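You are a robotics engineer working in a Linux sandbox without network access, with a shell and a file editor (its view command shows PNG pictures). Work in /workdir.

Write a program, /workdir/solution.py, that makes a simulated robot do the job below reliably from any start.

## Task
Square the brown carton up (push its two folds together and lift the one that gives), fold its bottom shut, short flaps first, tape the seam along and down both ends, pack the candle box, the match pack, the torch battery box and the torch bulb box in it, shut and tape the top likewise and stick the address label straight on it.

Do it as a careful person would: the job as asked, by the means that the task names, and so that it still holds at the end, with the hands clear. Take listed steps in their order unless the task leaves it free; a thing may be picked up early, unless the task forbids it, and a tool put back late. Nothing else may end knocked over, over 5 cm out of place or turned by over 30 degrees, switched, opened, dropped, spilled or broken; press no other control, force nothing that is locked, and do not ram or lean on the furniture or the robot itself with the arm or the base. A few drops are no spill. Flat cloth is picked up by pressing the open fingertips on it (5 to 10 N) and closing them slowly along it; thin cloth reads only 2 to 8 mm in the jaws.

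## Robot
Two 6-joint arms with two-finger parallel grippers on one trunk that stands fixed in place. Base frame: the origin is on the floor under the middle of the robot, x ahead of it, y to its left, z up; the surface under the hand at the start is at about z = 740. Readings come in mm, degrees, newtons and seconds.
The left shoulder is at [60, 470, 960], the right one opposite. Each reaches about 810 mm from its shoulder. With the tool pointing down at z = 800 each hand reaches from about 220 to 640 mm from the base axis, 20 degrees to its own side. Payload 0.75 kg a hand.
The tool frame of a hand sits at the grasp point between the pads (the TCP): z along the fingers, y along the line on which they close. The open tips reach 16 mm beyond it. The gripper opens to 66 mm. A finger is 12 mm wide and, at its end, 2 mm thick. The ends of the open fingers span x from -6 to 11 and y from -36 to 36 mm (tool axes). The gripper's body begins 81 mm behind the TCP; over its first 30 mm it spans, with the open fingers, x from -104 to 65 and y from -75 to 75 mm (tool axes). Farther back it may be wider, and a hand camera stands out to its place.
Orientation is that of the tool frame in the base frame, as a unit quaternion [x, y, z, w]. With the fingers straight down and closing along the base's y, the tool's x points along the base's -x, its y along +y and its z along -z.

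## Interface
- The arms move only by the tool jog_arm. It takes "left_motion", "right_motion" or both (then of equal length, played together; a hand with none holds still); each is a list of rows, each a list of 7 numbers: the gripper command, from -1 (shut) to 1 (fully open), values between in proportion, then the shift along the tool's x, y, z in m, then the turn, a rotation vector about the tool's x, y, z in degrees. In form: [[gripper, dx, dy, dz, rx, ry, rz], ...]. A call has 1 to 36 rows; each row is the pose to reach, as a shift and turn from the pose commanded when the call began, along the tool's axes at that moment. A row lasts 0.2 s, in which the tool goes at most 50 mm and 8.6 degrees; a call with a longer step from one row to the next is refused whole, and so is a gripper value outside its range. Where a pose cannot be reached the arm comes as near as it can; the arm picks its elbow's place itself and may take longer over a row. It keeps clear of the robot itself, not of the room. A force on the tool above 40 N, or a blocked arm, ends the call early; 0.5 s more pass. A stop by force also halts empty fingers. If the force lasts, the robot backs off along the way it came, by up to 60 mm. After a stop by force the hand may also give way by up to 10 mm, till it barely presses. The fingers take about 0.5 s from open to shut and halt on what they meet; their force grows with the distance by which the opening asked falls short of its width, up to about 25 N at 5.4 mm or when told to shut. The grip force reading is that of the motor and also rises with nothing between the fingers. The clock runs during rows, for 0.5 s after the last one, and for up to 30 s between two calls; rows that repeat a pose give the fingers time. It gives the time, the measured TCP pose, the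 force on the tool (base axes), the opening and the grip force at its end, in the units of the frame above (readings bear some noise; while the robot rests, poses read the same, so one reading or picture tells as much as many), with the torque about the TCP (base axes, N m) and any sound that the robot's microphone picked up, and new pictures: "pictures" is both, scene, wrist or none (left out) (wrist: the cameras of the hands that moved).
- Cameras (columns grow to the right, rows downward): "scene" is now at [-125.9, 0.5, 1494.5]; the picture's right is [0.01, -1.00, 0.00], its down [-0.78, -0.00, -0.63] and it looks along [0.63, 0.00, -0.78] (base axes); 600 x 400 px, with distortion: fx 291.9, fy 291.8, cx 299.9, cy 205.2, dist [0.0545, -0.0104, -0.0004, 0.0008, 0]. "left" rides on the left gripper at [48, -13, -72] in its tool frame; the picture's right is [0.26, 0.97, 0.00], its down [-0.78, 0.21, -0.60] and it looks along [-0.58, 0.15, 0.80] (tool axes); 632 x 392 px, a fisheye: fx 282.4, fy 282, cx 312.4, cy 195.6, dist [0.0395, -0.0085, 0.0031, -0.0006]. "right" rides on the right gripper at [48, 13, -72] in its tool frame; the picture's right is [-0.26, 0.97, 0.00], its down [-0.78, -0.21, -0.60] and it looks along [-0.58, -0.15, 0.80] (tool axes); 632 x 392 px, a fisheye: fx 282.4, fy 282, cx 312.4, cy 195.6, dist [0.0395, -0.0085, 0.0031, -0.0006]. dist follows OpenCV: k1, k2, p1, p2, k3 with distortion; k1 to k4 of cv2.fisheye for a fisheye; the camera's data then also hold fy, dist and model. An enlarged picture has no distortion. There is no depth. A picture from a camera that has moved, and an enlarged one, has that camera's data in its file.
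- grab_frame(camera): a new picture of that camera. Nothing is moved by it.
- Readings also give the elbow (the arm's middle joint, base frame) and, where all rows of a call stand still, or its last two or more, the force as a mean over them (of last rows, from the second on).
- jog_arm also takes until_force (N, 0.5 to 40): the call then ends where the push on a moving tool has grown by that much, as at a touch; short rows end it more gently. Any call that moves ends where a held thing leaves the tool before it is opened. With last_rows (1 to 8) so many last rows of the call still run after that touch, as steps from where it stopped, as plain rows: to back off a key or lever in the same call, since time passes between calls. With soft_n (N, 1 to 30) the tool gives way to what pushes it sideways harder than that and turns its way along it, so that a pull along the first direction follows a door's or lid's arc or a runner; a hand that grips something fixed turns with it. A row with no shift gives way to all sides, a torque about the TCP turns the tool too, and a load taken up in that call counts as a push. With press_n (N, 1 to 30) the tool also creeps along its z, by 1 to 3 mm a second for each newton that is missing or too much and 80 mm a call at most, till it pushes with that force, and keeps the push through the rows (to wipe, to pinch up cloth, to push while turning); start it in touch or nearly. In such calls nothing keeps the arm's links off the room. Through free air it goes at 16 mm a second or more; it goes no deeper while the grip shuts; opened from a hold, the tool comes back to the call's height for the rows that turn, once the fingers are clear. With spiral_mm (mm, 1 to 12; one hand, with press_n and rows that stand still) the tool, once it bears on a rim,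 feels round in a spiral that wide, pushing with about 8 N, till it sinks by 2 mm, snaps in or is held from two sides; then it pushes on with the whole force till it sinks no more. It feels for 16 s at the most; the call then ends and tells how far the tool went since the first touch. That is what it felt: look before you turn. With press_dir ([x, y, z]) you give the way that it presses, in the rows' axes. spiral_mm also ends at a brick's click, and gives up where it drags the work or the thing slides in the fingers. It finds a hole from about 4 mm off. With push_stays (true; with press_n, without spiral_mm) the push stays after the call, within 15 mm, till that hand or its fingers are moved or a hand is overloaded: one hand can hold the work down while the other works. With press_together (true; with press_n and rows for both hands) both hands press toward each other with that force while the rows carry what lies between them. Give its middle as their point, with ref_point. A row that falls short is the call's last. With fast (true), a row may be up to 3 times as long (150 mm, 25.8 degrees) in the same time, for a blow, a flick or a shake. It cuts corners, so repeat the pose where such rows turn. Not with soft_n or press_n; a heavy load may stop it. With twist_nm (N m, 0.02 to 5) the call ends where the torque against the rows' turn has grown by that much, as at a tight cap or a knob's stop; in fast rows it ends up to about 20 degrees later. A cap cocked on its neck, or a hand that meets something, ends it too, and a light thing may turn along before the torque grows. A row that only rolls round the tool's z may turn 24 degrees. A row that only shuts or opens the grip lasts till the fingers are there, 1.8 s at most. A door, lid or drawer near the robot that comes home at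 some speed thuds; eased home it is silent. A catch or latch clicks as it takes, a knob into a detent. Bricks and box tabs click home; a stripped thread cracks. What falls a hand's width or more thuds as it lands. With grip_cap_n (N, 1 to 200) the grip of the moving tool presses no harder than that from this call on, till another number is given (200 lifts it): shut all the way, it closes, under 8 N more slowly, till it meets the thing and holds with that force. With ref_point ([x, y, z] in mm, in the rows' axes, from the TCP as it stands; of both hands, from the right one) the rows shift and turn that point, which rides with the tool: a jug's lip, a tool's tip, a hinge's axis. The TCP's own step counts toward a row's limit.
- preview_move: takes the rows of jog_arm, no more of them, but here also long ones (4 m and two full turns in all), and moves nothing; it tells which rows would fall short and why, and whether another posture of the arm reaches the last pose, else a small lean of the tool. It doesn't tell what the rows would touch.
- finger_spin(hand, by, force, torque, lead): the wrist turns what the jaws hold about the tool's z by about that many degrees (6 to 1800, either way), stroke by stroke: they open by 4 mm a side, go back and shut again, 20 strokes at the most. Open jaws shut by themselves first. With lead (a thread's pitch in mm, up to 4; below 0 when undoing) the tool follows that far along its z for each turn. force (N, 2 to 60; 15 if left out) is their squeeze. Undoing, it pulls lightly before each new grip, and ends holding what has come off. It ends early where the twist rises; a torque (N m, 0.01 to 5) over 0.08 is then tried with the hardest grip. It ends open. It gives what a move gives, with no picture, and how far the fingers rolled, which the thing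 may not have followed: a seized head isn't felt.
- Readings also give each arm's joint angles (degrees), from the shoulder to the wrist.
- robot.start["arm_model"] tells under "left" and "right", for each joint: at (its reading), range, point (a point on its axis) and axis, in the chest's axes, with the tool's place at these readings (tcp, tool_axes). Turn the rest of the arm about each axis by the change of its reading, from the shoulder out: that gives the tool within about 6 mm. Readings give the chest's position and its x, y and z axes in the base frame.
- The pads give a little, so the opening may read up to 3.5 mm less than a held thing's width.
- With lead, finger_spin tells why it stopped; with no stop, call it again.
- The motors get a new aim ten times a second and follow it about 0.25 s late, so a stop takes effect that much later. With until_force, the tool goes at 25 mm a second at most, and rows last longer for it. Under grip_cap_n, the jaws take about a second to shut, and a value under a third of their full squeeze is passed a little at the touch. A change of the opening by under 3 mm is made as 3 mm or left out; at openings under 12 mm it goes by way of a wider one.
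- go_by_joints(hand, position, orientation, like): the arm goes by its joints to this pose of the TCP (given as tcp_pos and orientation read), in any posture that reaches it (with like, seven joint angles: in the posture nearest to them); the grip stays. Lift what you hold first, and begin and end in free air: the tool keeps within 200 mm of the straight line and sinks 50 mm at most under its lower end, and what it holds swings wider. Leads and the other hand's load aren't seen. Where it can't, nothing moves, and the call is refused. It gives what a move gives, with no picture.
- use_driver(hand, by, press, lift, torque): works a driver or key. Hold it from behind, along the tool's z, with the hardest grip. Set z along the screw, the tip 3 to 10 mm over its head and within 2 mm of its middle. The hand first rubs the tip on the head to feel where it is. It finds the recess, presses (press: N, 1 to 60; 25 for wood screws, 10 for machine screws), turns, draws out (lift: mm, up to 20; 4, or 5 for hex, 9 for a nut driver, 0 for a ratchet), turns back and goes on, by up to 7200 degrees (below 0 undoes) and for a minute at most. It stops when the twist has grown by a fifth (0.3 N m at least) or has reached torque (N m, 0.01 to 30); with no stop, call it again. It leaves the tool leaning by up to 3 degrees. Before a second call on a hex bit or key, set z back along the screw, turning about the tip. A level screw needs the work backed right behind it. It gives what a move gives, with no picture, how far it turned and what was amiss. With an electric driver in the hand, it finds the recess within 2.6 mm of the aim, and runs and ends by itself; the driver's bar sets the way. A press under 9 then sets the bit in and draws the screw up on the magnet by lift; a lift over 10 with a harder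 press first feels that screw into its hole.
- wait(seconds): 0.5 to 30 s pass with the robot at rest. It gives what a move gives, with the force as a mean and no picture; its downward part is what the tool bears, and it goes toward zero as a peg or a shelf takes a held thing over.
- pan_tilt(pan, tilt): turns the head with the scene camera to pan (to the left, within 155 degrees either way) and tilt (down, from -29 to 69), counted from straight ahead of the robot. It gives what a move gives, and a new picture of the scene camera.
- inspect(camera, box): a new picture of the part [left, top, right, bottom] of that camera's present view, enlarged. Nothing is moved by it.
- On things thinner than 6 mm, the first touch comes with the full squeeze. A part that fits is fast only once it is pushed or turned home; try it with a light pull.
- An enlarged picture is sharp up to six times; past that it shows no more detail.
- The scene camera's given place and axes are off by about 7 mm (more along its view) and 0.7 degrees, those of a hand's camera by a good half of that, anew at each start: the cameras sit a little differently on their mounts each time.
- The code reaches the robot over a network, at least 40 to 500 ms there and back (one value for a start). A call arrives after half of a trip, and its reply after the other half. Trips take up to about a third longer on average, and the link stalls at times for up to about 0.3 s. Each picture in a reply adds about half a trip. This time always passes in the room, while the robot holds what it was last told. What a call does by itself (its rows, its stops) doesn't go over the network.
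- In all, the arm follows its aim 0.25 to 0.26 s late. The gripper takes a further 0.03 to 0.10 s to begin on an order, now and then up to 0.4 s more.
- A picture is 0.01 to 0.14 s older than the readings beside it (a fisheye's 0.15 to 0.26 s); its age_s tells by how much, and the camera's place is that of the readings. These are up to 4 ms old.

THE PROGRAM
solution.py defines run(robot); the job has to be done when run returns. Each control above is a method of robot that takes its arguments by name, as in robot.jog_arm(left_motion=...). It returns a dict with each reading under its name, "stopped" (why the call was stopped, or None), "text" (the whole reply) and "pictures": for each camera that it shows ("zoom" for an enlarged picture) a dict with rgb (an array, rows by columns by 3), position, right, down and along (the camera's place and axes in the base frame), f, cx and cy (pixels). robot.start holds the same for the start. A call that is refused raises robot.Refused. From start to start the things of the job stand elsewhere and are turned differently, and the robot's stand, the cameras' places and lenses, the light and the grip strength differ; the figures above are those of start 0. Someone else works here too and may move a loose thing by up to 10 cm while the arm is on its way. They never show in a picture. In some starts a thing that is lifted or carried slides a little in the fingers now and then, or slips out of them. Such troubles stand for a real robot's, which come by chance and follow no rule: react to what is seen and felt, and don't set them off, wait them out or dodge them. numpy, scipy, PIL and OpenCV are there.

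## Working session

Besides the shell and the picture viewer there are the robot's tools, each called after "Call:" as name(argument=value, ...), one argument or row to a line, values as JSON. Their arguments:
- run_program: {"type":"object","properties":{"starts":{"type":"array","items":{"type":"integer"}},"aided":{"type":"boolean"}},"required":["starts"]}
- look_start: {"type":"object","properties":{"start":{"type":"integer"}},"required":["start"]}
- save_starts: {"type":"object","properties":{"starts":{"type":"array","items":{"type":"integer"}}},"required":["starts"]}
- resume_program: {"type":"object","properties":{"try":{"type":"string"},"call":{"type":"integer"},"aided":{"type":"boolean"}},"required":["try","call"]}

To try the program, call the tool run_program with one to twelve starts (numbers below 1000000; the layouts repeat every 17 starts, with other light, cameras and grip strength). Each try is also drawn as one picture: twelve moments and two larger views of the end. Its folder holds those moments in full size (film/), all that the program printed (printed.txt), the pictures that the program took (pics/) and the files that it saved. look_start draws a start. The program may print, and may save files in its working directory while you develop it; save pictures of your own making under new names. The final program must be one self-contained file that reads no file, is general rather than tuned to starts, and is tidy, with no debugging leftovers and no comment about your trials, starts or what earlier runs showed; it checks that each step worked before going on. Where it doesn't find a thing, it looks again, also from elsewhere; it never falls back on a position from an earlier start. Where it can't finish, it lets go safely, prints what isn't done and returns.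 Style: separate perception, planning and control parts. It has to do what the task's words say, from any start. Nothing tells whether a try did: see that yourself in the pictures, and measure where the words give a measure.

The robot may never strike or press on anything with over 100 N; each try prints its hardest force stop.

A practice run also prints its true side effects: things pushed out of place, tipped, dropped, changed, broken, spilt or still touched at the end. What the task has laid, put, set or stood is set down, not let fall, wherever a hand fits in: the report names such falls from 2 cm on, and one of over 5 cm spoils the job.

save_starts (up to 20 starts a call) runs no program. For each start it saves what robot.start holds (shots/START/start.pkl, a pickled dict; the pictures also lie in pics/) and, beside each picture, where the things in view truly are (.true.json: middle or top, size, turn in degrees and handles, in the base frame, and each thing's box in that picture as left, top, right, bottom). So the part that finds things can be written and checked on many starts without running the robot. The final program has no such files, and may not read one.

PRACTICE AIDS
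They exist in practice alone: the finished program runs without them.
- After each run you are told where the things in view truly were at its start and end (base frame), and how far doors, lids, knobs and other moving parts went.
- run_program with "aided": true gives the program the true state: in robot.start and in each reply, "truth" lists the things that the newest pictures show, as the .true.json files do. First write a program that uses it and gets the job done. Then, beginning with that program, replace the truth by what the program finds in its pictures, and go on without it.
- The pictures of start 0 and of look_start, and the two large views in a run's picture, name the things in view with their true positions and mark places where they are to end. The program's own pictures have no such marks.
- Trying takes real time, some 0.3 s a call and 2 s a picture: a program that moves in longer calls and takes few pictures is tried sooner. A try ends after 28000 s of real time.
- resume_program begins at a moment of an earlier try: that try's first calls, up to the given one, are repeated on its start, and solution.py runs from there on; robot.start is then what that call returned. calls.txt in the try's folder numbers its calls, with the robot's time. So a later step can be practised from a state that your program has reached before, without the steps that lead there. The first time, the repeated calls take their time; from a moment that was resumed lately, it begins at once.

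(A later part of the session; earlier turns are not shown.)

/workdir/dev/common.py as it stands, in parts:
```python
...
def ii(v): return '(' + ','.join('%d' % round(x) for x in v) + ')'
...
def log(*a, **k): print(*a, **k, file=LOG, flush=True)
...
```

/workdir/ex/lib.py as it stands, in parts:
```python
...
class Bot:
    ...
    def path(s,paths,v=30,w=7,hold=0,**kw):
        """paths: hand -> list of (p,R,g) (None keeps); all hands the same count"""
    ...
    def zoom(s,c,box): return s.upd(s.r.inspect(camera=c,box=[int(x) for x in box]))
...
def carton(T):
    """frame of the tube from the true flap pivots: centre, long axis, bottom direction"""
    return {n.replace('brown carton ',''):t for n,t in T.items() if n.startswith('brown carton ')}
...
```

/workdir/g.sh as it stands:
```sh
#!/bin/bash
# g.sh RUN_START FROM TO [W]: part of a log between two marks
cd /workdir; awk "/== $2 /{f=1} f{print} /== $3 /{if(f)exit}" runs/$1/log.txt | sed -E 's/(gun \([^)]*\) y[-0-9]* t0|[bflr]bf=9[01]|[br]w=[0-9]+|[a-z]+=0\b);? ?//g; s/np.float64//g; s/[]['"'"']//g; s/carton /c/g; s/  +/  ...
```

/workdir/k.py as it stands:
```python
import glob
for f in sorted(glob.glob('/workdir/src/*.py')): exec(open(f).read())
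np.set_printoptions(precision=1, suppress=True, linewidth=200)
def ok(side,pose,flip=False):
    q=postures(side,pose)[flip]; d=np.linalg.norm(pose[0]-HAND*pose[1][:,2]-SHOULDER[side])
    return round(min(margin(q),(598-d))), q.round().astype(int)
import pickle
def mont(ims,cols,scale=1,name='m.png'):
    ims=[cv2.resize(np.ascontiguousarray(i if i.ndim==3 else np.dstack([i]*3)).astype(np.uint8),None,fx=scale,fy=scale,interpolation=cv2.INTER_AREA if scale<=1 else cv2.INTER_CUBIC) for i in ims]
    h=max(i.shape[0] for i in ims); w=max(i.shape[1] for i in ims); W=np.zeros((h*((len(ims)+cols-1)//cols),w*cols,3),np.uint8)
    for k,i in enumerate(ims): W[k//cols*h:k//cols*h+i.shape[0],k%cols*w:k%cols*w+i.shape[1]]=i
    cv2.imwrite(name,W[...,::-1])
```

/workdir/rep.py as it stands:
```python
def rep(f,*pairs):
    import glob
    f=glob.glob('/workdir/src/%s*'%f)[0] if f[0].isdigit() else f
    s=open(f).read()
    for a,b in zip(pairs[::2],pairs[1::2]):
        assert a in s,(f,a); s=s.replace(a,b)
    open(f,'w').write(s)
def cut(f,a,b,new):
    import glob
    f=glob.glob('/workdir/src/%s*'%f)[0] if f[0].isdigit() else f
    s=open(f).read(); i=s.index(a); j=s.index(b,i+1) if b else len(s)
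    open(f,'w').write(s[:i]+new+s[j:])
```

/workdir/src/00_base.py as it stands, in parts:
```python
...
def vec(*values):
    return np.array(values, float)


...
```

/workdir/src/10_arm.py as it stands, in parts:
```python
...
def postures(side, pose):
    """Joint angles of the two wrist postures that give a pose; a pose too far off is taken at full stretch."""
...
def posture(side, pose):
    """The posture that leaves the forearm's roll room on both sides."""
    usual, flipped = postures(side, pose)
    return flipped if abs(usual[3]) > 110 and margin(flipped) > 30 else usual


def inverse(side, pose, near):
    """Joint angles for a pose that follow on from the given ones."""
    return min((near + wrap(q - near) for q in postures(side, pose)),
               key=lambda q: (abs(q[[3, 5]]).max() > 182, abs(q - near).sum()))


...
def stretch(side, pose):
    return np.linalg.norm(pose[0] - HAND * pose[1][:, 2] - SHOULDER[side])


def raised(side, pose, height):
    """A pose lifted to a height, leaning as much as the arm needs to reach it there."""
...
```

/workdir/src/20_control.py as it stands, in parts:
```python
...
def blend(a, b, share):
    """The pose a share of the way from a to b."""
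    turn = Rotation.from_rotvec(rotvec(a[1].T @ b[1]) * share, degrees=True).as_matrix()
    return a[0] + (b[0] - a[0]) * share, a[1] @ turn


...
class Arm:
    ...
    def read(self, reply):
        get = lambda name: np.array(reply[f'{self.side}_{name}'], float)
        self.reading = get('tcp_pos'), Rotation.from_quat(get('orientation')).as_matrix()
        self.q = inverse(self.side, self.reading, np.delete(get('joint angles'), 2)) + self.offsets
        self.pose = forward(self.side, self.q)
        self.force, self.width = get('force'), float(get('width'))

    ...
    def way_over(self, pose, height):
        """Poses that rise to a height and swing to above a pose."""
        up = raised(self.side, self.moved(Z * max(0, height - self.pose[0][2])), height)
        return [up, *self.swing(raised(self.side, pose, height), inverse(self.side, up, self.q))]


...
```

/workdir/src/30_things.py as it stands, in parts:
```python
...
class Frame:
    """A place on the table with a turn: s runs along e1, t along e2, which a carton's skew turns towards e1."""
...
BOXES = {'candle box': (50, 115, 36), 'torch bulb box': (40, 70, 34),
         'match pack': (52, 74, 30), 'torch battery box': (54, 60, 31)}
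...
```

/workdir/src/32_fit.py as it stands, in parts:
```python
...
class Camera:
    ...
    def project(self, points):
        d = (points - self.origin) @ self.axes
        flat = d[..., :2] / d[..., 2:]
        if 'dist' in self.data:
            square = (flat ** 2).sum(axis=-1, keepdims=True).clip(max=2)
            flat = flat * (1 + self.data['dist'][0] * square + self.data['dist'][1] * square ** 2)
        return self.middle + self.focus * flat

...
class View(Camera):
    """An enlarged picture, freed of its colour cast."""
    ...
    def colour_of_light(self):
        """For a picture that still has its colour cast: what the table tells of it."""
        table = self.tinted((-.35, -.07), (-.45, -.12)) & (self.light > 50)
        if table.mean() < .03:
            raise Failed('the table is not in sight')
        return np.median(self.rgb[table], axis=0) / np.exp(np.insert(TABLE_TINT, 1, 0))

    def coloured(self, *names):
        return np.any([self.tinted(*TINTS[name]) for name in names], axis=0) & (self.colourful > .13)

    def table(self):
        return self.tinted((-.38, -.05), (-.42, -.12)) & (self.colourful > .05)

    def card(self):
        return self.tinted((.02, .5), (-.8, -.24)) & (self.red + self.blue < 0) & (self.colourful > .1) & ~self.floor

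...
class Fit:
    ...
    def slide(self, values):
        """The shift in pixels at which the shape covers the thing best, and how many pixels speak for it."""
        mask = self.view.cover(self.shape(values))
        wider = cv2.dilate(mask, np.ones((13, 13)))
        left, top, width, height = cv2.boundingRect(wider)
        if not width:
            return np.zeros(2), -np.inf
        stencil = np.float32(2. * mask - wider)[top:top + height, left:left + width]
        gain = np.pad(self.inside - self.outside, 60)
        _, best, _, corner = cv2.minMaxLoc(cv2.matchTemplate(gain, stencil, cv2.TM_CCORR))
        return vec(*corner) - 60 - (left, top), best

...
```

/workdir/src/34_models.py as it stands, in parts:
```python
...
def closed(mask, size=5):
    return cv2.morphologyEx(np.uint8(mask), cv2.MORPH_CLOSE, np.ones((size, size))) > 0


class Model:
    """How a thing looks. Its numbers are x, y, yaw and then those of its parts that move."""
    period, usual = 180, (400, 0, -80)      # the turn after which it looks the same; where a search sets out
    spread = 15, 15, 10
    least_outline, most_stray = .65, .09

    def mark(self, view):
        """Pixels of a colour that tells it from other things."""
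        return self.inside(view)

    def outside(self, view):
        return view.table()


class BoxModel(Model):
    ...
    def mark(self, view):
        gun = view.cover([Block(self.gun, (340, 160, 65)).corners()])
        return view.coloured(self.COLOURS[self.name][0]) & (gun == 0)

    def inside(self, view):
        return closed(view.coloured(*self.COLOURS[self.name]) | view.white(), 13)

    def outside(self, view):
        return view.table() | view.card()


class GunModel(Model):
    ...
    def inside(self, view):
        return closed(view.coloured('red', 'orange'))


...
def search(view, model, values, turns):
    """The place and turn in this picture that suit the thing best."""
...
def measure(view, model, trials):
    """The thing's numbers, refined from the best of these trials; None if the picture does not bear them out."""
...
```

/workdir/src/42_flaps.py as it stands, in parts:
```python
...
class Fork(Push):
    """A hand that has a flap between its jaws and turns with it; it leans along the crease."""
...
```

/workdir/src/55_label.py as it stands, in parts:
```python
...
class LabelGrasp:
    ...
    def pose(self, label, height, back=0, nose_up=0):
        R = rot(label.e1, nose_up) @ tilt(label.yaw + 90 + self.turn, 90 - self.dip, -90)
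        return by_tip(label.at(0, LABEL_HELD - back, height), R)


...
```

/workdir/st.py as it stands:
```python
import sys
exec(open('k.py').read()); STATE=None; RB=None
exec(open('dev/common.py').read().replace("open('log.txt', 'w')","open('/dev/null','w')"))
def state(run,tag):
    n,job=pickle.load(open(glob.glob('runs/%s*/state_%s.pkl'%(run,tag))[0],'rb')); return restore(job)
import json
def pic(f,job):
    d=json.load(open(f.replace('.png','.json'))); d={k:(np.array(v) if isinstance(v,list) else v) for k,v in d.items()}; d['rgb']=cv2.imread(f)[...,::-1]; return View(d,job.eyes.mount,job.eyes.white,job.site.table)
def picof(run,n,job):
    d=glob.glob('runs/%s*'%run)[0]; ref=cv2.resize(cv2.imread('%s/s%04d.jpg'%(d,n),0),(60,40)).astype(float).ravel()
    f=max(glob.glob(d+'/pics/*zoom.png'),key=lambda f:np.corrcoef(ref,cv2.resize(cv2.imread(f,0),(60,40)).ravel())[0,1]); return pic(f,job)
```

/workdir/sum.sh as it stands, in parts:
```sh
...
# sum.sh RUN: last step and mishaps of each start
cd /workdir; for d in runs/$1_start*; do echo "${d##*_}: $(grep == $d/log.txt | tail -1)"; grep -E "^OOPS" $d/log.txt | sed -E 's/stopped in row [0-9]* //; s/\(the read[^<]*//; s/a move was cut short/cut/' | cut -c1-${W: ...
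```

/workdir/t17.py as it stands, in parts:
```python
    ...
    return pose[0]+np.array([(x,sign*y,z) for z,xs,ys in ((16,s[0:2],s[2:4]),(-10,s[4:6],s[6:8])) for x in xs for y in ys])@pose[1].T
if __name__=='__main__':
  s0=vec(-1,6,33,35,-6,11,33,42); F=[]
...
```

View /workdir/m.png

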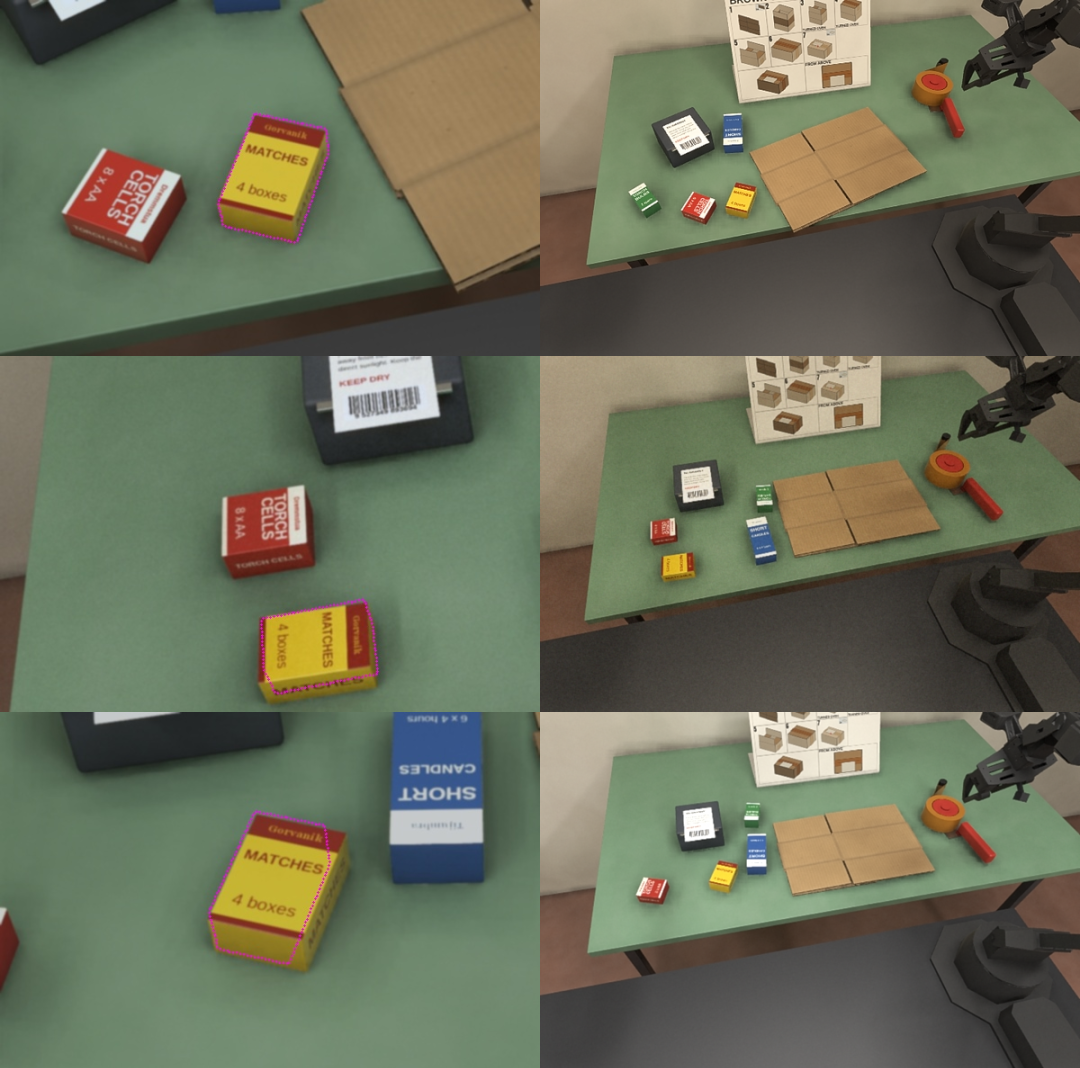

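```bash
cd /workdir && ls runs/104_start25/pics | tail -5; ls shots/0/pics; python3 - <<'E'
import json,glob
for s in range(17):
    f=glob.glob('shots/%d/pics/*scene*.true.json'%s)[0]; t=json.load(open(f))
    t=t if isinstance(t,list) else t.get('things') or t
    print(s,[(x['name'][:9],x.get('size')) for x in t if x['name'] in('candle box','match pack','torch bulb box','torch battery box','red tape gun','address label','brown carton')].__repr__().replace(' ','').replace("'",""))
E
du -sh runs; df -h . | tail -1
```

```text
074_zoom.png
075_zoom.json
075_zoom.png
076_scene.json
076_scene.png
000_left.json
000_left.png
000_left.true.json
000_right.json
000_right.png
000_right.true.json
000_scene.json
000_scene.png
000_scene.true.json
0 [(browncar,[230.0,101.0,4.0]),(candlebo,[50.0,115.0,36.0]),(matchpac,[52.0,74.0,30.0]),(torchbat,[54.0,60.0,31.0]),(torchbul,[40.0,70.0,34.0]),(addressl,[76.0,114.0,0.0])]
1 [(candlebo,[50.0,115.0,36.0]),(matchpac,[52.0,74.0,30.0]),(torchbat,[54.0,60.0,31.0]),(torchbul,[40.0,70.0,34.0]),(addressl,[76.0,114.0,0.0])]
2 [(browncar,[230.0,101.0,4.0]),(candlebo,[50.0,115.0,36.0]),(matchpac,[52.0,74.0,30.0]),(torchbat,[54.0,60.0,31.0]),(torchbul,[40.0,70.0,34.0]),(addressl,[76.0,114.0,0.0])]
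3 [(browncar,[230.0,101.0,4.0]),(candlebo,[50.0,115.0,36.0]),(matchpac,[52.0,74.0,30.0]),(torchbat,[54.0,60.0,31.0]),(torchbul,[40.0,70.0,34.0]),(addressl,[76.0,114.0,0.0])]
4 [(candlebo,[50.0,115.0,36.0]),(matchpac,[52.0,74.0,30.0]),(torchbat,[54.0,60.0,31.0]),(torchbul,[40.0,70.0,34.0]),(addressl,[76.0,114.0,0.0]),(redtape,[307.0,125.0,58.0])]
5 [(candlebo,[50.0,115.0,36.0]),(matchpac,[52.0,74.0,30.0]),(torchbat,[54.0,60.0,31.0]),(torchbul,[40.0,70.0,34.0]),(addressl,[76.0,114.0,0.0])]
6 [(candlebo,[50.0,115.0,36.0]),(matchpac,[52.0,74.0,30.0]),(torchbat,[54.0,60.0,31.0]),(torchbul,[40.0,70.0,34.0]),(addressl,[76.0,114.0,0.0])]
7 [(browncar,[230.0,101.0,4.0]),(candlebo,[50.0,115.0,36.0]),(matchpac,[52.0,74.0,30.0]),(torchbat,[54.0,60.0,31.0]),(torchbul,[40.0,70.0,34.0]),(addressl,[76.0,114.0,0.0])]
8 [(browncar,[230.0,101.0,4.0]),(candlebo,[50.0,115.0,36.0]),(matchpac,[52.0,74.0,30.0]),(torchbat,[54.0,60.0,31.0]),(torchbul,[40.0,70.0,34.0]),(addressl,[76.0,114.0,0.0])]
9 [(browncar,[230.0,101.0,4.0]),(candlebo,[50.0,115.0,36.0]),(matchpac,[52.0,74.0,30.0]),(torchbat,[54.0,60.0,31.0]),(torchbul,[40.0,70.0,34.0]),(addressl,[76.0,114.0,0.0])]
10 [(browncar,[230.0,101.0,4.0]),(candlebo,[50.0,115.0,36.0]),(matchpac,[52.0,74.0,30.0]),(torchbat,[54.0,60.0,31.0]),(torchbul,[40.0,70.0,34.0]),(addressl,[76.0,114.0,0.0])]
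11 [(browncar,[230.0,101.0,4.0]),(candlebo,[50.0,115.0,36.0]),(matchpac,[52.0,74.0,30.0]),(torchbat,[54.0,60.0,31.0]),(torchbul,[40.0,70.0,34.0]),(addressl,[76.0,114.0,0.0]),(redtape,[307.0,125.0,58.0])]
12 [(browncar,[230.0,101.0,4.0]),(candlebo,[50.0,115.0,36.0]),(matchpac,[52.0,74.0,30.0]),(torchbat,[54.0,60.0,31.0]),(torchbul,[40.0,70.0,34.0]),(addressl,[76.0,114.0,0.0])]
13 [(browncar,[230.0,101.0,4.0]),(candlebo,[50.0,115.0,36.0]),(matchpac,[52.0,74.0,30.0]),(torchbat,[54.0,60.0,31.0]),(torchbul,[40.0,70.0,34.0]),(addressl,[76.0,114.0,0.0])]
14 [(candlebo,[50.0,115.0,36.0]),(matchpac,[52.0,74.0,30.0]),(torchbat,[54.0,60.0,31.0]),(torchbul,[40.0,70.0,34.0]),(addressl,[76.0,114.0,0.0])]
15 [(browncar,[230.0,101.0,4.0]),(candlebo,[50.0,115.0,36.0]),(matchpac,[52.0,74.0,30.0]),(torchbat,[54.0,60.0,31.0]),(torchbul,[40.0,70.0,34.0]),(addressl,[76.0,114.0,0.0])]
16 [(candlebo,[50.0,115.0,36.0]),(matchpac,[52.0,74.0,30.0]),(torchbat,[54.0,60.0,31.0]),(torchbul,[40.0,70.0,34.0]),(addressl,[76.0,114.0,0.0])]
2.0G	runs
/dev/vda        252G  3.5G   78G   5% /
```

```bash
cd /workdir && cat > t9.py <<'E'
# offline check of the survey's searches and fits on stored pictures
exec(open('st.py').read())
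import re,os
def seen(*a): LAST[:]=a[2:]
LAST=[]
def load(f):
    d=json.load(open(f.replace('.png','.json'))); d={k:(np.array(v) if isinstance(v,list) else v) for k,v in d.items()}; d['rgb']=cv2.imread(f)[...,::-1]; return d
def cases():
    done=set()
    for d in sorted(glob.glob('runs/*'),reverse=True):
        s=d.split('start')[1]
        if s in done or not os.path.exists(d+'/log.txt'): continue
        L=open(d+'/log.txt').read(); m=re.search(r'^calibration \S+ \S+ \S+ \[([^\]]*)\]',L,re.M)
        if not m: continue
        done.add(s); mount=np.array(m.group(1).split(),float)
        fs=sorted(glob.glob(d+'/pics/*zoom.png'))[:45]; P=[load(f) for f in fs]
        t=json.load(open(glob.glob('shots/%d/pics/*scene*.true.json'%(int(s)%17))[0])); t=t if isinstance(t,list) else t.get('things')
        T={}
        for n in list(BOXES)+['tape gun']:
            m=re.search(r'see %s .*\| \((-?\d+),(-?\d+),\d+\) (\S+)'%n,L)
            if m: T[n]=vec(*map(float,m.groups()))
        white=View(P[0],np.zeros(6),np.ones(3)).colour_of_light()
        yield s,mount,white,P,T
if __name__=='__main__':
  for s,mount,white,P,T in cases():
    over=[p for p in P[17:] if abs(p['f']/P[0]['f']-1)<.05]
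    if not over or 'tape gun' not in T: continue
    v=View(over[0],mount,white); out=[]
    for n in BOXES:
        if n not in T: continue
        m=BoxModel(n,Frame(T['tape gun'],T['tape gun'][2]))
        r=search(v,m,m.usual,range(-90,90,10))[0]; e=np.linalg.norm(r[:2]-T[n][:2])
        zs=[View(p,mount,white) for p in P[17:] if p['f']>1200]
        zs=[z for z in zs if np.linalg.norm(z.project(vec(*T[n][:2],757))-(300,200))<40]
        q=''
        if zs:
            x=measure(zs[0],m,search(zs[0],m,T[n],range(-90,90,10))[:3]); q='q%.2f %.2f%s'%(LAST[1],LAST[2],'' if x is not None else ' NO')
        out.append('%s e%d %s'%(n[:7],e,q))
    print(s,' | '.join(out))
E
time python3 t9.py; python3 - <<'E'
exec(open('t9.py').read().split("if __name__")[0])
for s,mount,white,P,T in cases():
    if s!='25': continue
    z=[View(p,mount,white) for p in P[17:] if p['f']>1200]; z=[x for x in z if np.linalg.norm(x.project(vec(*T['match pack'][:2],757))-(300,200))<40][0]
    m=BoxModel('match pack',Frame(T['tape gun'],0))
    a=np.uint8(np.clip(z.rgb*118,0,255)); b=np.dstack([m.inside(z),z.table(),z.card()])*255
    mont([a[100:300,200:400],b[100:300,200:400]],2,2)
    for p in ((215,345),(235,335),(190,353),(250,290)): print(p,z.red[p].round(2),z.blue[p].round(2),z.colourful[p].round(2))
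E
```

```text
33 candle  e6 q1.00 0.00 | torch b e2 q1.00 0.03 | match p e5 q0.99 0.03 | torch b e7 q1.00 0.01
32 candle  e0 q1.00 0.00 | torch b e1 q1.00 0.03 | match p e4 q0.99 0.02 | torch b e3 q0.99 0.01
31 candle  e3 q1.00 0.00 | torch b e233 
30 candle  e1 q0.80 0.00 | torch b e236 q1.00 0.04 | match p e5 q0.99 0.01 | torch b e3 q1.00 0.02
26 candle  e4 q0.88 0.00 | torch b e280 
25 candle  e1 q1.00 0.01 | torch b e5 q1.00 0.04 | match p e2 q0.83 0.10 NO
23 candle  e1 q1.00 0.00 | torch b e209 q1.00 0.04 | match p e0 q0.72 0.09 | torch b e3 
21 candle  e4 q1.00 0.00 | torch b e15 q1.00 0.02 | match p e2 q1.00 0.02 | torch b e7 q0.98 0.01
20 candle  e10 q0.99 0.00 | torch b e4 q1.00 0.04 | match p e6 q1.00 0.02 | torch b e6 q1.00 0.01
19 candle  e8 q1.00 0.00 | torch b e6 q1.00 0.04 | match p e5 q0.99 0.04 | torch b e8 q0.96 0.04
18 candle  e7 q1.00 0.01 | torch b e6 q1.00 0.05 | match p e1 q0.93 0.05 | torch b e3 q1.00 0.02
17 candle  e3 q1.00 0.00 | torch b e6 q1.00 0.03 | match p e3 q0.99 0.04 | torch b e3 q1.00 0.01
9 candle  e3 q0.87 0.00 | torch b e280 q1.00 0.02 | match p e6 q0.95 0.02 | torch b e8 q0.99 0.00
7 candle  e1 q1.00 0.00 | torch b e6 q1.00 0.03 | match p e5 q0.85 0.03 | torch b e0 q0.98 0.01
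5 candle  e3 q0.98 0.00 | torch b e8 q0.97 0.03 | match p e8 q0.97 0.02 | torch b e6 q0.94 0.01
15 candle  e1 q1.00 0.00 | torch b e1 q1.00 0.03 | match p e4 q1.00 0.02 | torch b e2 q0.86 0.01
13 candle  e0 q0.85 0.00 | torch b e235 q1.00 0.05 | match p e4 q0.93 0.01 | torch b e1 q1.00 0.02
12 candle  e5 q0.98 0.00 | torch b e10 q1.00 0.03 | match p e4 q0.86 0.04 | torch b e5 q1.00 0.01
11 candle  e8 q1.00 0.00 | torch b e3 q1.00 0.04 | match p e8 q0.98 0.02 | torch b e8 q1.00 0.02
10 candle  e5 q1.00 0.01 | torch b e276 q1.00 0.04 | match p e7 q0.72 0.10 NO | torch b e10 q0.94 0.01
8 candle  e11 q1.00 0.01 | torch b e3 q1.00 0.04 | match p e2 q0.74 0.09 | torch b e1 q0.99 0.01
4 candle  e5 q1.00 0.00 | torch b e5 q1.00 0.02 | match p e6 q1.00 0.03 | torch b e6 q0.82 0.00
2 candle  e4 q1.00 0.00 | torch b e7 q1.00 0.03 | match p e1 q0.99 0.04 | torch b e2 q0.95 0.04
0 candle  e5 q1.00 0.00 | torch b e7 q1.00 0.03 | match p e3 q1.00 0.03 | torch b e2 q1.00 0.01
(215, 345) -0.14 -0.33 0.21
(235, 335) 0.03 -0.59 0.4
(190, 353) -0.03 -0.46 0.29
(250, 290) 0.18 -1.3 0.8
real	0m54.153s
user	0m50.770s
sys	0m0.787s
```

View /workdir/m.png

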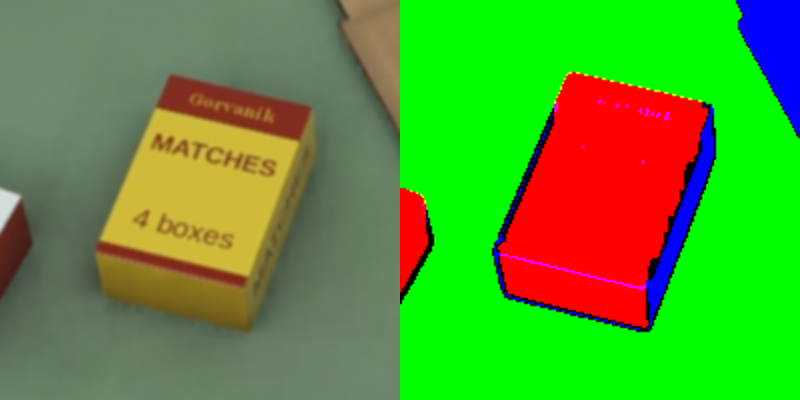

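```bash
cd /workdir && python3 - <<'E'
from rep import *
rep('34',"""        return view.coloured(self.COLOURS[self.name][0]) & (gun == 0)

    def inside(self, view):
        return closed(view.coloured(*self.COLOURS[self.name]) | view.white(), 13)

    def outside(self, view):
        return view.table() | view.card()
""","""        return closed(view.coloured(self.COLOURS[self.name][0])) & (gun == 0)

    def inside(self, view):
        dull = view.card() & ~opened(view.card(), 21) & (self.name == 'match pack')     # yellow seen edge on
        return closed(view.coloured(*self.COLOURS[self.name]) | view.white() | opened(dull, 3), 13)

    def outside(self, view):
        return view.table() | opened(view.card(), 21)
""","""class Model:
""","""def opened(mask, size):
    return ~closed(~mask, size)


class Model:
""")
rep('32',"""        stencil = np.float32(2. * mask - wider)[top:top + height, left:left + width]
        gain = np.pad(self.inside - self.outside, 60)
        _, best, _, corner = cv2.minMaxLoc(cv2.matchTemplate(gain, stencil, cv2.TM_CCORR))
""","""        body, rim = (np.float32(part)[top:top + height, left:left + width] for part in (mask, wider - mask))
        score = sum(cv2.matchTemplate(np.pad(image, 60), stencil, cv2.TM_CCORR)
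                    for image, stencil in ((self.inside, body - rim), (self.outside, rim / 10 - body)))
        _, best, _, corner = cv2.minMaxLoc(score)
""")
E
python3 t9.py | sed 's/torch b/t/g; s/candle /c/; s/match p/m/; s/q1.00 //g'
```

```text
33 c e6 0.00 | t e0 0.03 | m e5 q0.97 0.00 | t e7 0.01
32 c e3 0.00 | t e1 0.03 | m e1 q0.98 0.00 | t e3 q0.99 0.01
31 c e6 0.00 | t e234 
30 c e1 q0.80 0.00 | t e194 0.04 | m e5 q0.98 0.00 | t e4 q0.99 0.01
26 c e4 q0.88 0.00 | t e294 
25 c e1 0.01 | t e3 0.04 | m e4 q0.91 0.01
23 c e1 0.00 | t e211 0.04 | m e0 q0.87 0.01 | t e0 
21 c e4 0.00 | t e5 0.02 | m e5 0.00 | t e3 q0.95 0.00
20 c e4 q0.99 0.00 | t e4 0.04 | m e6 q0.96 0.00 | t e6 0.01
19 c e8 0.00 | t e366 0.04 | m e2 q0.99 0.01 | t e8 q0.99 0.01
18 c e4 0.01 | t e5 0.05 | m e1 q0.88 0.02 | t e4 0.01
17 c e3 0.00 | t e191 0.03 | m e3 q0.98 0.01 | t e3 0.01
9 c e3 q0.87 0.00 | t e294 0.02 | m e6 q0.88 0.00 | t e4 q0.99 0.00
7 c e1 0.00 | t e2 0.03 | m e5 q0.83 0.01 | t e0 q0.98 0.01
5 c e3 q0.98 0.00 | t e6 q0.97 0.03 | m e8 q0.86 0.00 | t e4 q0.93 0.00
15 c e1 0.00 | t e1 0.03 | m e2 q0.95 0.00 | t e2 q0.84 0.01
13 c e0 q0.85 0.00 | t e193 0.05 | m e5 q0.92 0.00 | t e3 q0.99 0.00
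12 c e5 q0.98 0.00 | t e9 0.03 | m e6 q0.88 0.00 | t e4 0.01
11 c e8 0.00 | t e337 0.04 | m e8 q0.97 0.01 | t e8 0.01
10 c e5 0.01 | t e133 0.04 | m e7 0.01 | t e10 q0.94 0.01
8 c e2 0.01 | t e3 0.04 | m e4 q0.99 0.01 | t e4 q0.99 0.01
4 c e5 0.00 | t e356 0.02 | m e6 0.00 | t e6 q0.78 0.00
2 c e4 0.00 | t e3 0.03 | m e1 q0.93 0.01 | t e2 q0.99 0.01
0 c e5 0.00 | t e188 0.03 | m e4 q0.97 0.00 | t e5 0.00
```

```bash
cd /workdir && cat src/42_flaps.py; ./g.sh 104_start17 fold_short_flaps2 XX 200 | head -20;  ./g.sh 104_start20 fold_short_flaps2 XX 200 | head -8
```

```text
# ------------------------------------------------------------- steps: flaps

# Stations of the fingertips as they push a flap: its angle, how far up it and how far off its outer face.
SHORT_FOLD = (20, 68, 5), (40, 66, 5), (60, 60, 5), (80, 52, 5), (100, 50, 5), (114, 48, 5), (85, 48, 10), (50, 50, 60)
LONG_FOLD = (10, 68, 6), (25, 66, 6), (40, 62, 6), (55, 58, 6), (70, 55, 6), (88, 52, 6)
FLARE = (0, 54, -7), (-18, 54, -7), (-36, 54, -7), (-52, 54, -7), (-66, 54, -7), (-78, 54, -7), (-42, 54, -15)


class Push:
    """How a hand pushes a flap: its axes by the flap's angle, and its place along the crease."""

    def __init__(self, job, arm, side, axes, aside=0, grip=-1):
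        self.job, self.arm, self.side, self.axes, self.aside, self.grip = job, arm, side, axes, aside, grip
        self.tip = TIP + Y * 16.5 * (grip + 1)
        self.moment = 230 if WALLS[side][0] else 330        # N mm with which the flap resists

    def pose(self, angle, radius, off):
        crease, out, along = self.job.carton.crease(self.side, self.job.height)
        return by_tip(on_flap(crease + self.aside * along, out, angle, radius, off), self.axes(angle), self.tip)

    def way(self, angle, radius, off):
        """The way in which the fingertips push at a station; shorter while the crease is still elastic."""
        out = self.job.carton.crease(self.side, 0)[1]
        bent = np.interp(angle - self.job.flaps[self.side], (-60, -10, 20), (-1, -.4, 1)) * (abs(off) < 8)
        return -(out * cos(angle) + Z * sin(angle)) * bent

    def reaction(self, angle, radius, off):
        """The force with which the other hand backs the carton. It eases off early: pushed back while
        it is pressed down, the carton would fold under the flap that it stands on."""
        out = self.job.carton.crease(self.side, 0)[1]
        return -out * (.8 * self.way(angle, radius, off) @ out * self.moment / radius + .6 * (angle > 60))


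class Fork(Push):
    """A hand that has a flap between its jaws and turns with it; it leans along the crease."""

    def __init__(self, job, arm, side, lean=0, aside=0):
        def axes(angle):
            _, out, along = job.carton.crease(side, 0)
            return rot(np.cross(out, Z), 1.1 * angle) @ tilt(azimuth(along), lean)

        super().__init__(job, arm, side, axes, aside)
        self.grip = .5

    def pose(self, angle, radius, off=0):
        return super().pose(angle, radius, 0)


def come_to_flaps(job, stations):
    """The hands come over their stations, {push: station}, look again and go down to them."""
    control = job.control

    def over(push):
        return raised(push.arm.side, push.pose(*stations[push]), job.travel_height)

    for _ in range(4):
        before = job.carton
        for push in stations:
            control.travel(push.arm, over(push), job.travel_height, push.grip)
        if job.see_standing().is_near(before, 15, 8):
            break
    for push in stations:
        if control.is_parked(push.arm):
            control.travel(push.arm, over(push), job.travel_height)
    control.reach({push.arm: [over(push), push.pose(*station)] for push, station in stations.items()}, speed=15)


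def pinch_flap(job, fork, radius):
    control, arm = job.control, fork.arm
    for _ in range(3):
        come_to_flaps(job, {fork: (job.flaps[fork.side], 100, 0)})
        control.move({arm: [fork.pose(job.flaps[fork.side], radius, 0)]}, speed=10, free=False)
        if control.pinch(arm):
            return
        control.grip(arm, fork.grip)
    raise Failed(f'the {fork.side} flap was missed')


def align(job, mm=18, degrees=6):
    """Brings the open carton back to the work place by an upright flap, if it has strayed."""
    control, arm, work = job.control, job.control.right, job.site.work
    sides = [side for side in ('right', 'near', 'left') if abs(job.flaps[side]) < 15]
    for _ in range(3):
        if job.carton.is_near(work, mm, degrees) or not sides:
            return
        control.park(control.left)
        fork = Fork(job, arm, sides[0])
        pinch_flap(job, fork, 51)
        job.carton = Frame(work.centre, work.yaw + np.clip(work.yaw - job.carton.yaw, -2, 2), job.carton.skew)
        control.go({arm: [fork.pose(job.flaps[fork.side], 51)]}, speed=8, turn=2, free=False, pause=1)
        control.grip(arm, .3)
        control.lift_off(arm, Z * 80)
        job.see_standing()


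def require_in_place(job):
    if not job.carton.is_near(job.site.work, 38, 10):
        raise Failed('the carton has strayed from the work place')


def push_flaps(job, pushes, stations, backing=None):
    """Takes hands through stations, pushing harder until they keep up; another arm may back the carton meanwhile."""
    for station in stations:
        poses = {push.arm: push.pose(*station) for push in pushes}
        for _ in range(4):
            for push in pushes:
                push.arm.push = push.way(*station) * push.moment / station[1], push.tip
            if backing:
                backing.push = pushes[0].reaction(*station), TIP
            job.control.track(poses, backing, speed=8); log('  ', ii(station), [round(p.moment) for p in pushes], [(ii(job.carton.local(a.pose[0]) - job.carton.local(p[0])), round(a.force[2])) for a, p in (poses | ({backing: backing.goal} if backing else {})).items()], tnow())
            misses = [poses[push.arm][0] - push.arm.pose[0] for push in pushes]
            lags = [miss @ push.way(*station) for push, miss in zip(pushes, misses)]
            for push, lag in zip(pushes, lags):
                push.moment = np.clip(push.moment + 8 * lag, 170, 520)
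            if max(lags) < 6:
                break
        if max(lags) > 18 or max(abs(miss[2]) for miss in misses) > 26:
            raise Failed(f'the {pushes[np.argmax(lags)].side} flap does not give')


def lock_tube(job):
    """A push on a flap would shear the open tube flat. Bent inward in the jaws, the first flap holds it square."""
    control, arm = job.control, job.control.right
    fork = Fork(job, arm, 'right')
    pinch_flap(job, fork, 51)
    control.go({arm: [shifted(fork.pose(angle, 51, 0), Z * -angle / 15) for angle in (10, 20, 30, 44, 44, 44, 30, 20)]},
               turn=4, free=False)
    control.grip(arm, .3)
    control.go({arm: [fork.pose(20, 115, 0)]})
    job.flaps['right'] = 20


def straddling(job, side, height, width, outside):
    """The right hand with a short wall between its fingers, the outer one so far outside it."""
    crease, out, along = job.carton.crease(side, job.height)
    point = crease + out * (outside - width / 2) + 28 * along + height * Z
    return *by_tip(point, tilt(job.carton.yaw + 90, 25)), width / 33 - 1


@contextmanager
def creasing(job, side):
    """The right jaws take a wall and its half-folded flap between them and close; once they leave, the flap stays level."""
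    control, arm = job.control, job.control.right
    arm.push = -4 * Z, TIP
    control.go({arm: [straddling(job, side, 0, 66, 17), straddling(job, side, -12, 66, 15), straddling(job, side, -30, 66, 6)]},
               speed=6, free=False); arms('crease', arm)
    if arm.error()[2] > 12:
        raise Failed(f'the fingers did not get round the {side} wall')
    for width in (40, 27, 21):
        control.move({arm: [straddling(job, side, -30, width, 2)]}, speed=8, free=False, pause=1)
    arms('crease', arm); peek(job.carton.at(0, 0, job.height), 60)
    job.flaps[side] = 88
    try:
        yield
    finally:
        arm.push = None
        control.move({arm: [straddling(job, side, -30, 60, 6)]}, free=False, pause=2)
        control.move({arm: [straddling(job, side, 110, 66, 8)]}, speed=15, free=False)


def straddle(job, side):
    control, arm = job.control, job.control.right
    control.travel(arm, straddling(job, side, 110, 66, 15), job.travel_height, 1)
    job.see_standing(held=True)
    control.reach({arm: [straddling(job, side, height, 66, 15) for height in (110, 45)]}, speed=15)


def left_push(job):
    lean = 46 if job.flaps['near'] > -20 else 25     # the hand must pass over upright long flaps
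    return Push(job, job.control.left, 'left', lambda _: tilt(min(job.carton.yaw, job.site.work.yaw + 4), lean, 180), 22)


def fold_right_flap(job):
    """The left fingers keep the carton from sliding."""
    control, left, backstop = job.control, job.control.left, left_push(job)
    push = Push(job, control.right, 'right', lambda _: tilt(job.carton.yaw + 90, 25), 28, grip=1)
    come_to_flaps(job, {push: (min(job.flaps['right'], 10), 68, 30), backstop: (0, 68, 30)})
    control.go({left: [backstop.pose(0, 28, 14), backstop.pose(4, 28, 5)]}, speed=10, free=False)
    push_flaps(job, [push], SHORT_FOLD[:4], backing=left)
    control.go({left: [backstop.pose(0, 68, 40)]})
    job.see_standing(held=True, right=80)


def fold_left_flap(job):
    """The right jaws keep the carton from sliding."""
    control, push = job.control, left_push(job)
    job.see_standing(held=True)
    require_in_place(job)
    job.flaps['left'] = 0
    if control.is_parked(push.arm):
        control.travel(push.arm, push.pose(0, 68, 40), job.travel_height, -1)
    control.reach({push.arm: [push.pose(0, 68, 20)]})
    push_flaps(job, [push], SHORT_FOLD)
    job.flaps['left'] = 70
    control.park(push.arm)
    job.see_standing(held=True)


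def fold_short_flaps(job):
    align(job)
    if job.flaps['left'] < 60:
        if job.flaps['right'] < 84:
            fold_right_flap(job)
        else:
            straddle(job, 'right')
        with creasing(job, 'right'):
            fold_left_flap(job)
    straddle(job, 'left')
    with creasing(job, 'left'):
        if job.control.right.width > 27:
            raise Failed('the left flap met something inside the carton')


def close_long_flaps(job):
    """The left jaws keep the carton at the work place by its far flap while the right hand folds the near one.
    Then the left fingers fold the far flap, spread over the seam and hold both."""
    control, left, right = job.control, job.control.left, job.control.right
    fork = Fork(job, left, 'far', 46, -46)
    first = Push(job, right, 'near', lambda angle: tilt(job.carton.yaw + 90, np.interp(angle, (-40, 25), (10, 35)), -90), 8)
    second = Push(job, left, 'far', lambda _: tilt(job.carton.yaw - 20, 52), -35)
    align(job, 35, 10)
    control.park(right)
    pinch_flap(job, fork, 56)
    control.go({left: [fork.pose(job.flaps['far'] * share, 56, 0) for share in (.75, .5, .25, 0)]}, turn=4, free=False)
    job.carton = job.site.work
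    control.reach({left: [fork.pose(0, 56, 0)]}, speed=6, turn=2)
    job.flaps['far'], flared = 0, job.flaps['near']
    control.travel(right, first.pose(flared, 68, 40), job.travel_height, -1)
    job.see_standing(held=True)
    push_flaps(job, [first], [(angle, 68, 6) for angle in np.arange(flared - 5, 0, 18)] + [*LONG_FOLD], backing=left)
    control.press(right, 12)
    control.grip(left, 1)
    control.go({left: [fork.pose(0, 105, 0), (*second.pose(0, 105, 50), -1), second.pose(0, 64, 50)]}, speed=15)
    job.see_standing(held=True, near=90)
    push_flaps(job, [second], [(-10, 68, 6), *LONG_FOLD])
    control.press(left, 5); arms('pressed', left, right); log(job.carton.local(left.point()), job.carton.local(right.point()))
    carton, R = job.see_standing(held=True, far=90), second.axes(90)
    across = R[:, 1] * np.sign(R[:, 1] @ carton.e2)
    middle = left.point() - across * carton.local(left.point())[1] / (across @ carton.e2)
    left.push = -4 * Z, TIP
    control.go({left: [(*by_tip(middle, rot(np.cross(across, Z), -8) @ R), .5)]}, speed=5, free=False, pause=3)
    control.go({left: [by_tip(middle, R)]}, free=False)
    control.press(left, 14); arms('hold', left); log(job.carton.local(left.point()))
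    control.lift_off(right, Z * 80 - carton.e2 * 20)
    control.park(right)
    job.see_standing(held=True)


def flare(job):
    """Bends both long top flaps outward at once, so that a hand fits between them."""
    control, left, right = job.control, job.control.left, job.control.right
    fork = Fork(job, left, 'far', 45, -25)
    push = Push(job, right, 'near', lambda _: tilt(job.carton.yaw + 90, 25), -22)
    align(job)
    control.park(right)
    pinch_flap(job, fork, 54)
    require_in_place(job)
    control.go({left: [fork.pose(0, 54)]}, turn=4, free=False)
    control.travel(right, push.pose(0, 54, -35), job.travel_height, -1)
    push_flaps(job, [push, fork], FLARE)
    control.grip(left, .3)
    control.go({right: [push.pose(-30, 100, -25), push.pose(-20, 150, -25)], left: [fork.pose(-40, 105), fork.pose(-10, 140)]}, speed=15)
    control.park(left)
    job.see_standing(near=-42, far=-42)
    if max(job.flaps['near'], job.flaps['far']) > -24:
        raise Failed('the top flaps did not stay open')
    align(job)


== fold_short_flaps2 @676
 #679 see c(355,-172,-43,0,88,88,-40,-41,0) q1.00 0.01 | btf=-38; c(408,-113,792) y-43 t90; ftf=-40; lbf=89; ltf=85; lw=89; rtf=93; 
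OOPS #683 an arm did not get to its place < reach:362 < come_to_flaps:1757 < pinch_flap:1763 < close_long_flaps:1915
 #684 oops c(408,-113,792) y-43 t90; ftf=-40; lbf=89; ltf=85; lw=89; rbf=89; rtf=93; 
 #688 see c(355,-172,-43,0,88,88,-40,-41,0) q1.00 0.01 | btf=-38; c(408,-113,792) y-43 t90; ltf=85; rbf=89; rtf=93; 
 #690 see c(355,-172,-43,0,88,88,-40,-41,0) q1.00 0.01 | btf=-38; c(408,-113,792) y-43 t90; ftf=-40; lbf=89; ltf=85; lw=89; rtf=93; 
OOPS #694 an arm did not get to its place < reach:362 < come_to_flaps:1757 < pinch_flap:1763 < close_long_flaps:1915
 #695 oops c(408,-113,792) y-43 t90; ftf=-40; lbf=89; ltf=85; lw=89; rbf=89; rtf=93; 
 #699 see c(355,-172,-43,0,88,88,-40,-41,0) q1.00 0.01 | btf=-38; c(408,-113,792) y-43 t90; ltf=85; rbf=89; rtf=93; 
 #701 see c(355,-172,-43,0,88,88,-40,-41,0) q1.00 0.01 | btf=-38; c(408,-113,792) y-43 t90; ftf=-40; lbf=89; ltf=85; lw=89; rtf=93; 
OOPS #705 an arm did not get to its place < reach:362 < come_to_flaps:1757 < pinch_flap:1763 < close_long_flaps:1915
 #706 oops c(408,-113,792) y-43 t90; ftf=-40; lbf=89; ltf=85; lw=89; rbf=89; rtf=93; 
 #707 end c(408,-113,792) y-43 t90; ftf=-40; lbf=89; ltf=85; lw=89; rbf=89; rtf=93; 
FAIL Failed(an arm did not get to its place) < reach:362 < come_to_flaps:1757 < pinch_flap:1763 < close_long_flaps:1915 < shut_and_tape:2217
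== fold_short_flaps2 @679
 #682 see c(350,-183,-44,2,88,88,-38,-42,0) q1.00 0.01 | btf=-36; c(413,-128,792) y-44 t90; ftf=-40; lbf=89; ltf=84; lw=91; rtf=94; 
OOPS #686 an arm did not get to its place < reach:362 < come_to_flaps:1757 < pinch_flap:1763 < close_long_flaps:1915
 #687 oops c(413,-128,792) y-44 t90; ftf=-40; lbf=89; ltf=84; lw=91; rbf=89; rtf=94; 
 #691 see c(350,-183,-44,2,88,88,-38,-42,0) q1.00 0.01 | btf=-36; c(413,-128,792) y-44 t90; ltf=84; rbf=89; rtf=94; 
 #693 see c(350,-183,-44,2,88,88,-38,-41,0) q1.00 0.01 | btf=-36; c(413,-128,792) y-44 t90; ftf=-40; lbf=89; ltf=84; lw=91; rtf=94; 
OOPS #697 an arm did not get to its place < reach:362 < come_to_flaps:1757 < pinch_flap:1763 < close_long_flaps:1915
 #698 oops c(413,-128,792) y-44 t90; ftf=-40; lbf=89; ltf=84; lw=91; rbf=89; rtf=94; 
```

```bash
cd /workdir && python3 - <<'E'
exec(open('t9.py').read().split("if __name__")[0])
ims=[]
for s,mount,white,P,T in cases():
    if s not in('31','26'): continue
    z=View([p for p in P[17:] if abs(p['f']/P[0]['f']-1)<.05][0],mount,white)
    m=BoxModel('torch bulb box',Frame(T['tape gun'],0)); u,v=z.project(vec(*T['torch bulb box'][:2],757)).astype(int)
    a=np.uint8(np.clip(z.rgb*118,0,255)); b=np.dstack([m.mark(z),z.table(),z.card()])*255
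    ims+=[cv2.resize(np.uint8(x[v-25:v+25,u-25:u+25]),(300,300),interpolation=0) for x in (a,b)]
    print(z.red[v+4,u-8:u+9].round(2)*100,z.blue[v+4,u-8:u+9].round(2)*100)
    if s=='26': break
ims=[np.hstack(ims[:2]),np.hstack(ims[2:])]+[cv2.imread('runs/104_start%s.jpg'%x)[...,::-1] for x in ('17/s0684','20/s0687')]
mont(ims,2,.8)
E
grep -E "^ *68[0-4]" runs/104_start17/calls.txt | cut -c1-200
```

```text
[ -7.  -4.  -4.  -3.  -3.  -3.  -4.  -4.  -4.  -4.  -4.  -4.  -4.  -4.  -5. -10. -17.] [ -6.  -3.  -2.  -2.  -1.  -1.  -2.  -2.  -2.  -2.  -2.  -2.  -2.  -2.  -3.  -8. -15.]
[-7. -6. -6. -6. -6. -6. -6. -6. -7. -7. -7. -7. -7. -7. -6. -7. -9.] [-2. -1. -1. -2. -2. -2. -1. -1. -1. -2. -2. -2. -1. -0. -0. -2. -8.]
680 1243.8 s jog_arm
681 1244.9 s jog_arm
682 1246.2 s jog_arm
683 1247.3 s jog_arm
684 1247.5 s inspect
```

View /workdir/m.png

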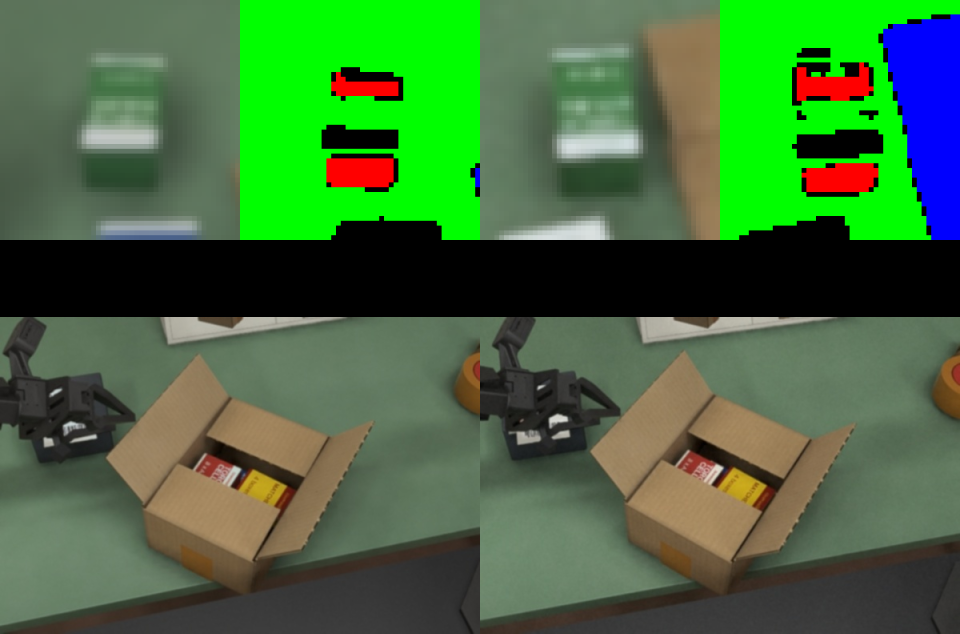

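```bash
cd /workdir && python3 - <<'E'
from rep import *
rep('32',"((self.inside, body - rim), (self.outside, rim / 10 - body))","((self.inside, 3 * body - rim), (self.outside, rim / 10 - body))")
E
python3 t9.py | sed 's/torch b/t/g; s/candle /c/; s/match p/m/; s/q[01].[0-9]* [0-9.]*//g' | tr '\n' ';' | tr -d ' '; python3 - <<'E'
exec(open('st.py').read())
for r in ('104_start17','104_start20','104_start32','104_start33'):
    job=state(r,'fold_short_flaps2'); left=job.control.left
    fork = Fork(job, left, 'far', 46, -46)
    p=fork.pose(job.flaps['far'],100); o=raised('left',p,job.travel_height)
    print(r,job.carton.centre,job.flaps['far'],job.travel_height,p[0],postures('left',p),posture('left',o),stretch('left',p))
    q=left.q
    for x in left.way_over(o,job.travel_height)[::4]+[o]+[blend(o,p,k) for k in (.25,.5,.75,1)]+[fork.pose(job.flaps['far']*k,56) for k in (1,.75,.5,.25,0)]:
        q=inverse('left',x,q)
        if r.endswith('17'): print('  ',ii(x[0]),ii(q))
E
```

```text
33ce6|te2|me8|te7;32ce3|te1|me1|te3;31ce6|te84;30ce1|te15|me5|te4;26ce4|te9;25ce1|te3|me4;23ce1|te6|me0|te0;21ce4|te5|me5|te3;20ce4|te4|me6|te6;19ce8|te4|me2|te8;18ce4|te5|me1|te4;17ce3|te8|me3|te3;9ce3|te12|me6|te4;7ce1|te2|me5|te0;5ce3|te6|me8|te4;15ce1|te1|me2|te2;13ce0|te5|me5|te3;12ce5|te9|me6|te4;11ce8|te6|me8|te8;10ce5|te7|me7|te11;8ce11|te3|me4|te4;4ce5|te10|me6|te6;2ce6|te3|me1|te2;0ce5|te7|me4|te5;104_start17 [ 353.7 -169.6  740. ] -41.46817203373683 974.0 [419.5 -16.1 928. ] [array([ 44.6,  29.7,  93.9,  90.3,  28.2, -52.8]), array([ 44.6,  29.7,  93.9, -89.7, -28.2, 127.2])] [ 44.6  25.3  91.3  77.6  28.9 -38.3] 454.9843837231916
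   (340,394,1034) (15,-28,125,1,59,-6)
   (366,257,1014) (24,-14,121,28,46,-19)
   (393,120,994) (35,5,112,59,35,-36)
   (419,-16,974) (45,25,91,78,29,-38)
   (419,-16,974) (45,25,91,78,29,-38)
   (419,-16,962) (45,26,92,81,29,-42)
   (419,-16,951) (45,27,93,84,28,-46)
   (419,-16,939) (45,29,93,87,28,-49)
   (419,-16,928) (45,30,94,90,28,-53)
   (400,-38,895) (48,34,94,102,26,-63)
   (393,-45,903) (52,31,92,80,16,-48)
   (385,-53,908) (56,31,90,28,11,-1)
   (377,-62,912) (61,31,86,-19,17,39)
   (368,-72,913) (65,34,81,-38,27,51)
104_start20 [ 349.1 -181.6  740. ] -41.486191519719284 974.0 [419.  -30.9 927.9] [array([ 45.6,  31.6,  90.5,  87.6,  28.1, -49.6]), array([ 45.6,  31.6,  90.5, -92.4, -28.1, 130.4])] [ 45.6  27.3  87.9  75.2  29.1 -35.5] 466.4423191876928
104_start32 [ 356.2 -187.1  740. ] -41.95588865354313 974.0 [426.1 -35.  927.3] [array([ 45.2,  33.1,  88.1,  86.1,  29. , -47.9]), array([ 45.2,  33.1,  88.1, -93.9, -29. , 132.1])] [ 45.2  28.9  85.5  74.2  30.2 -34.2] 474.48041647750944
104_start33 [ 355.3 -179.4  740. ] -41.498805880334935 974.0 [420.8 -27.  927.9] [array([ 45.7,  30.8,  91.9,  89.8,  26.4, -50.9]), array([ 45.7,  30.8,  91.9, -90.2, -26.4, 129.1])] [ 45.7  26.5  89.3  76.2  27.2 -35.7] 461.8969337131956
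```

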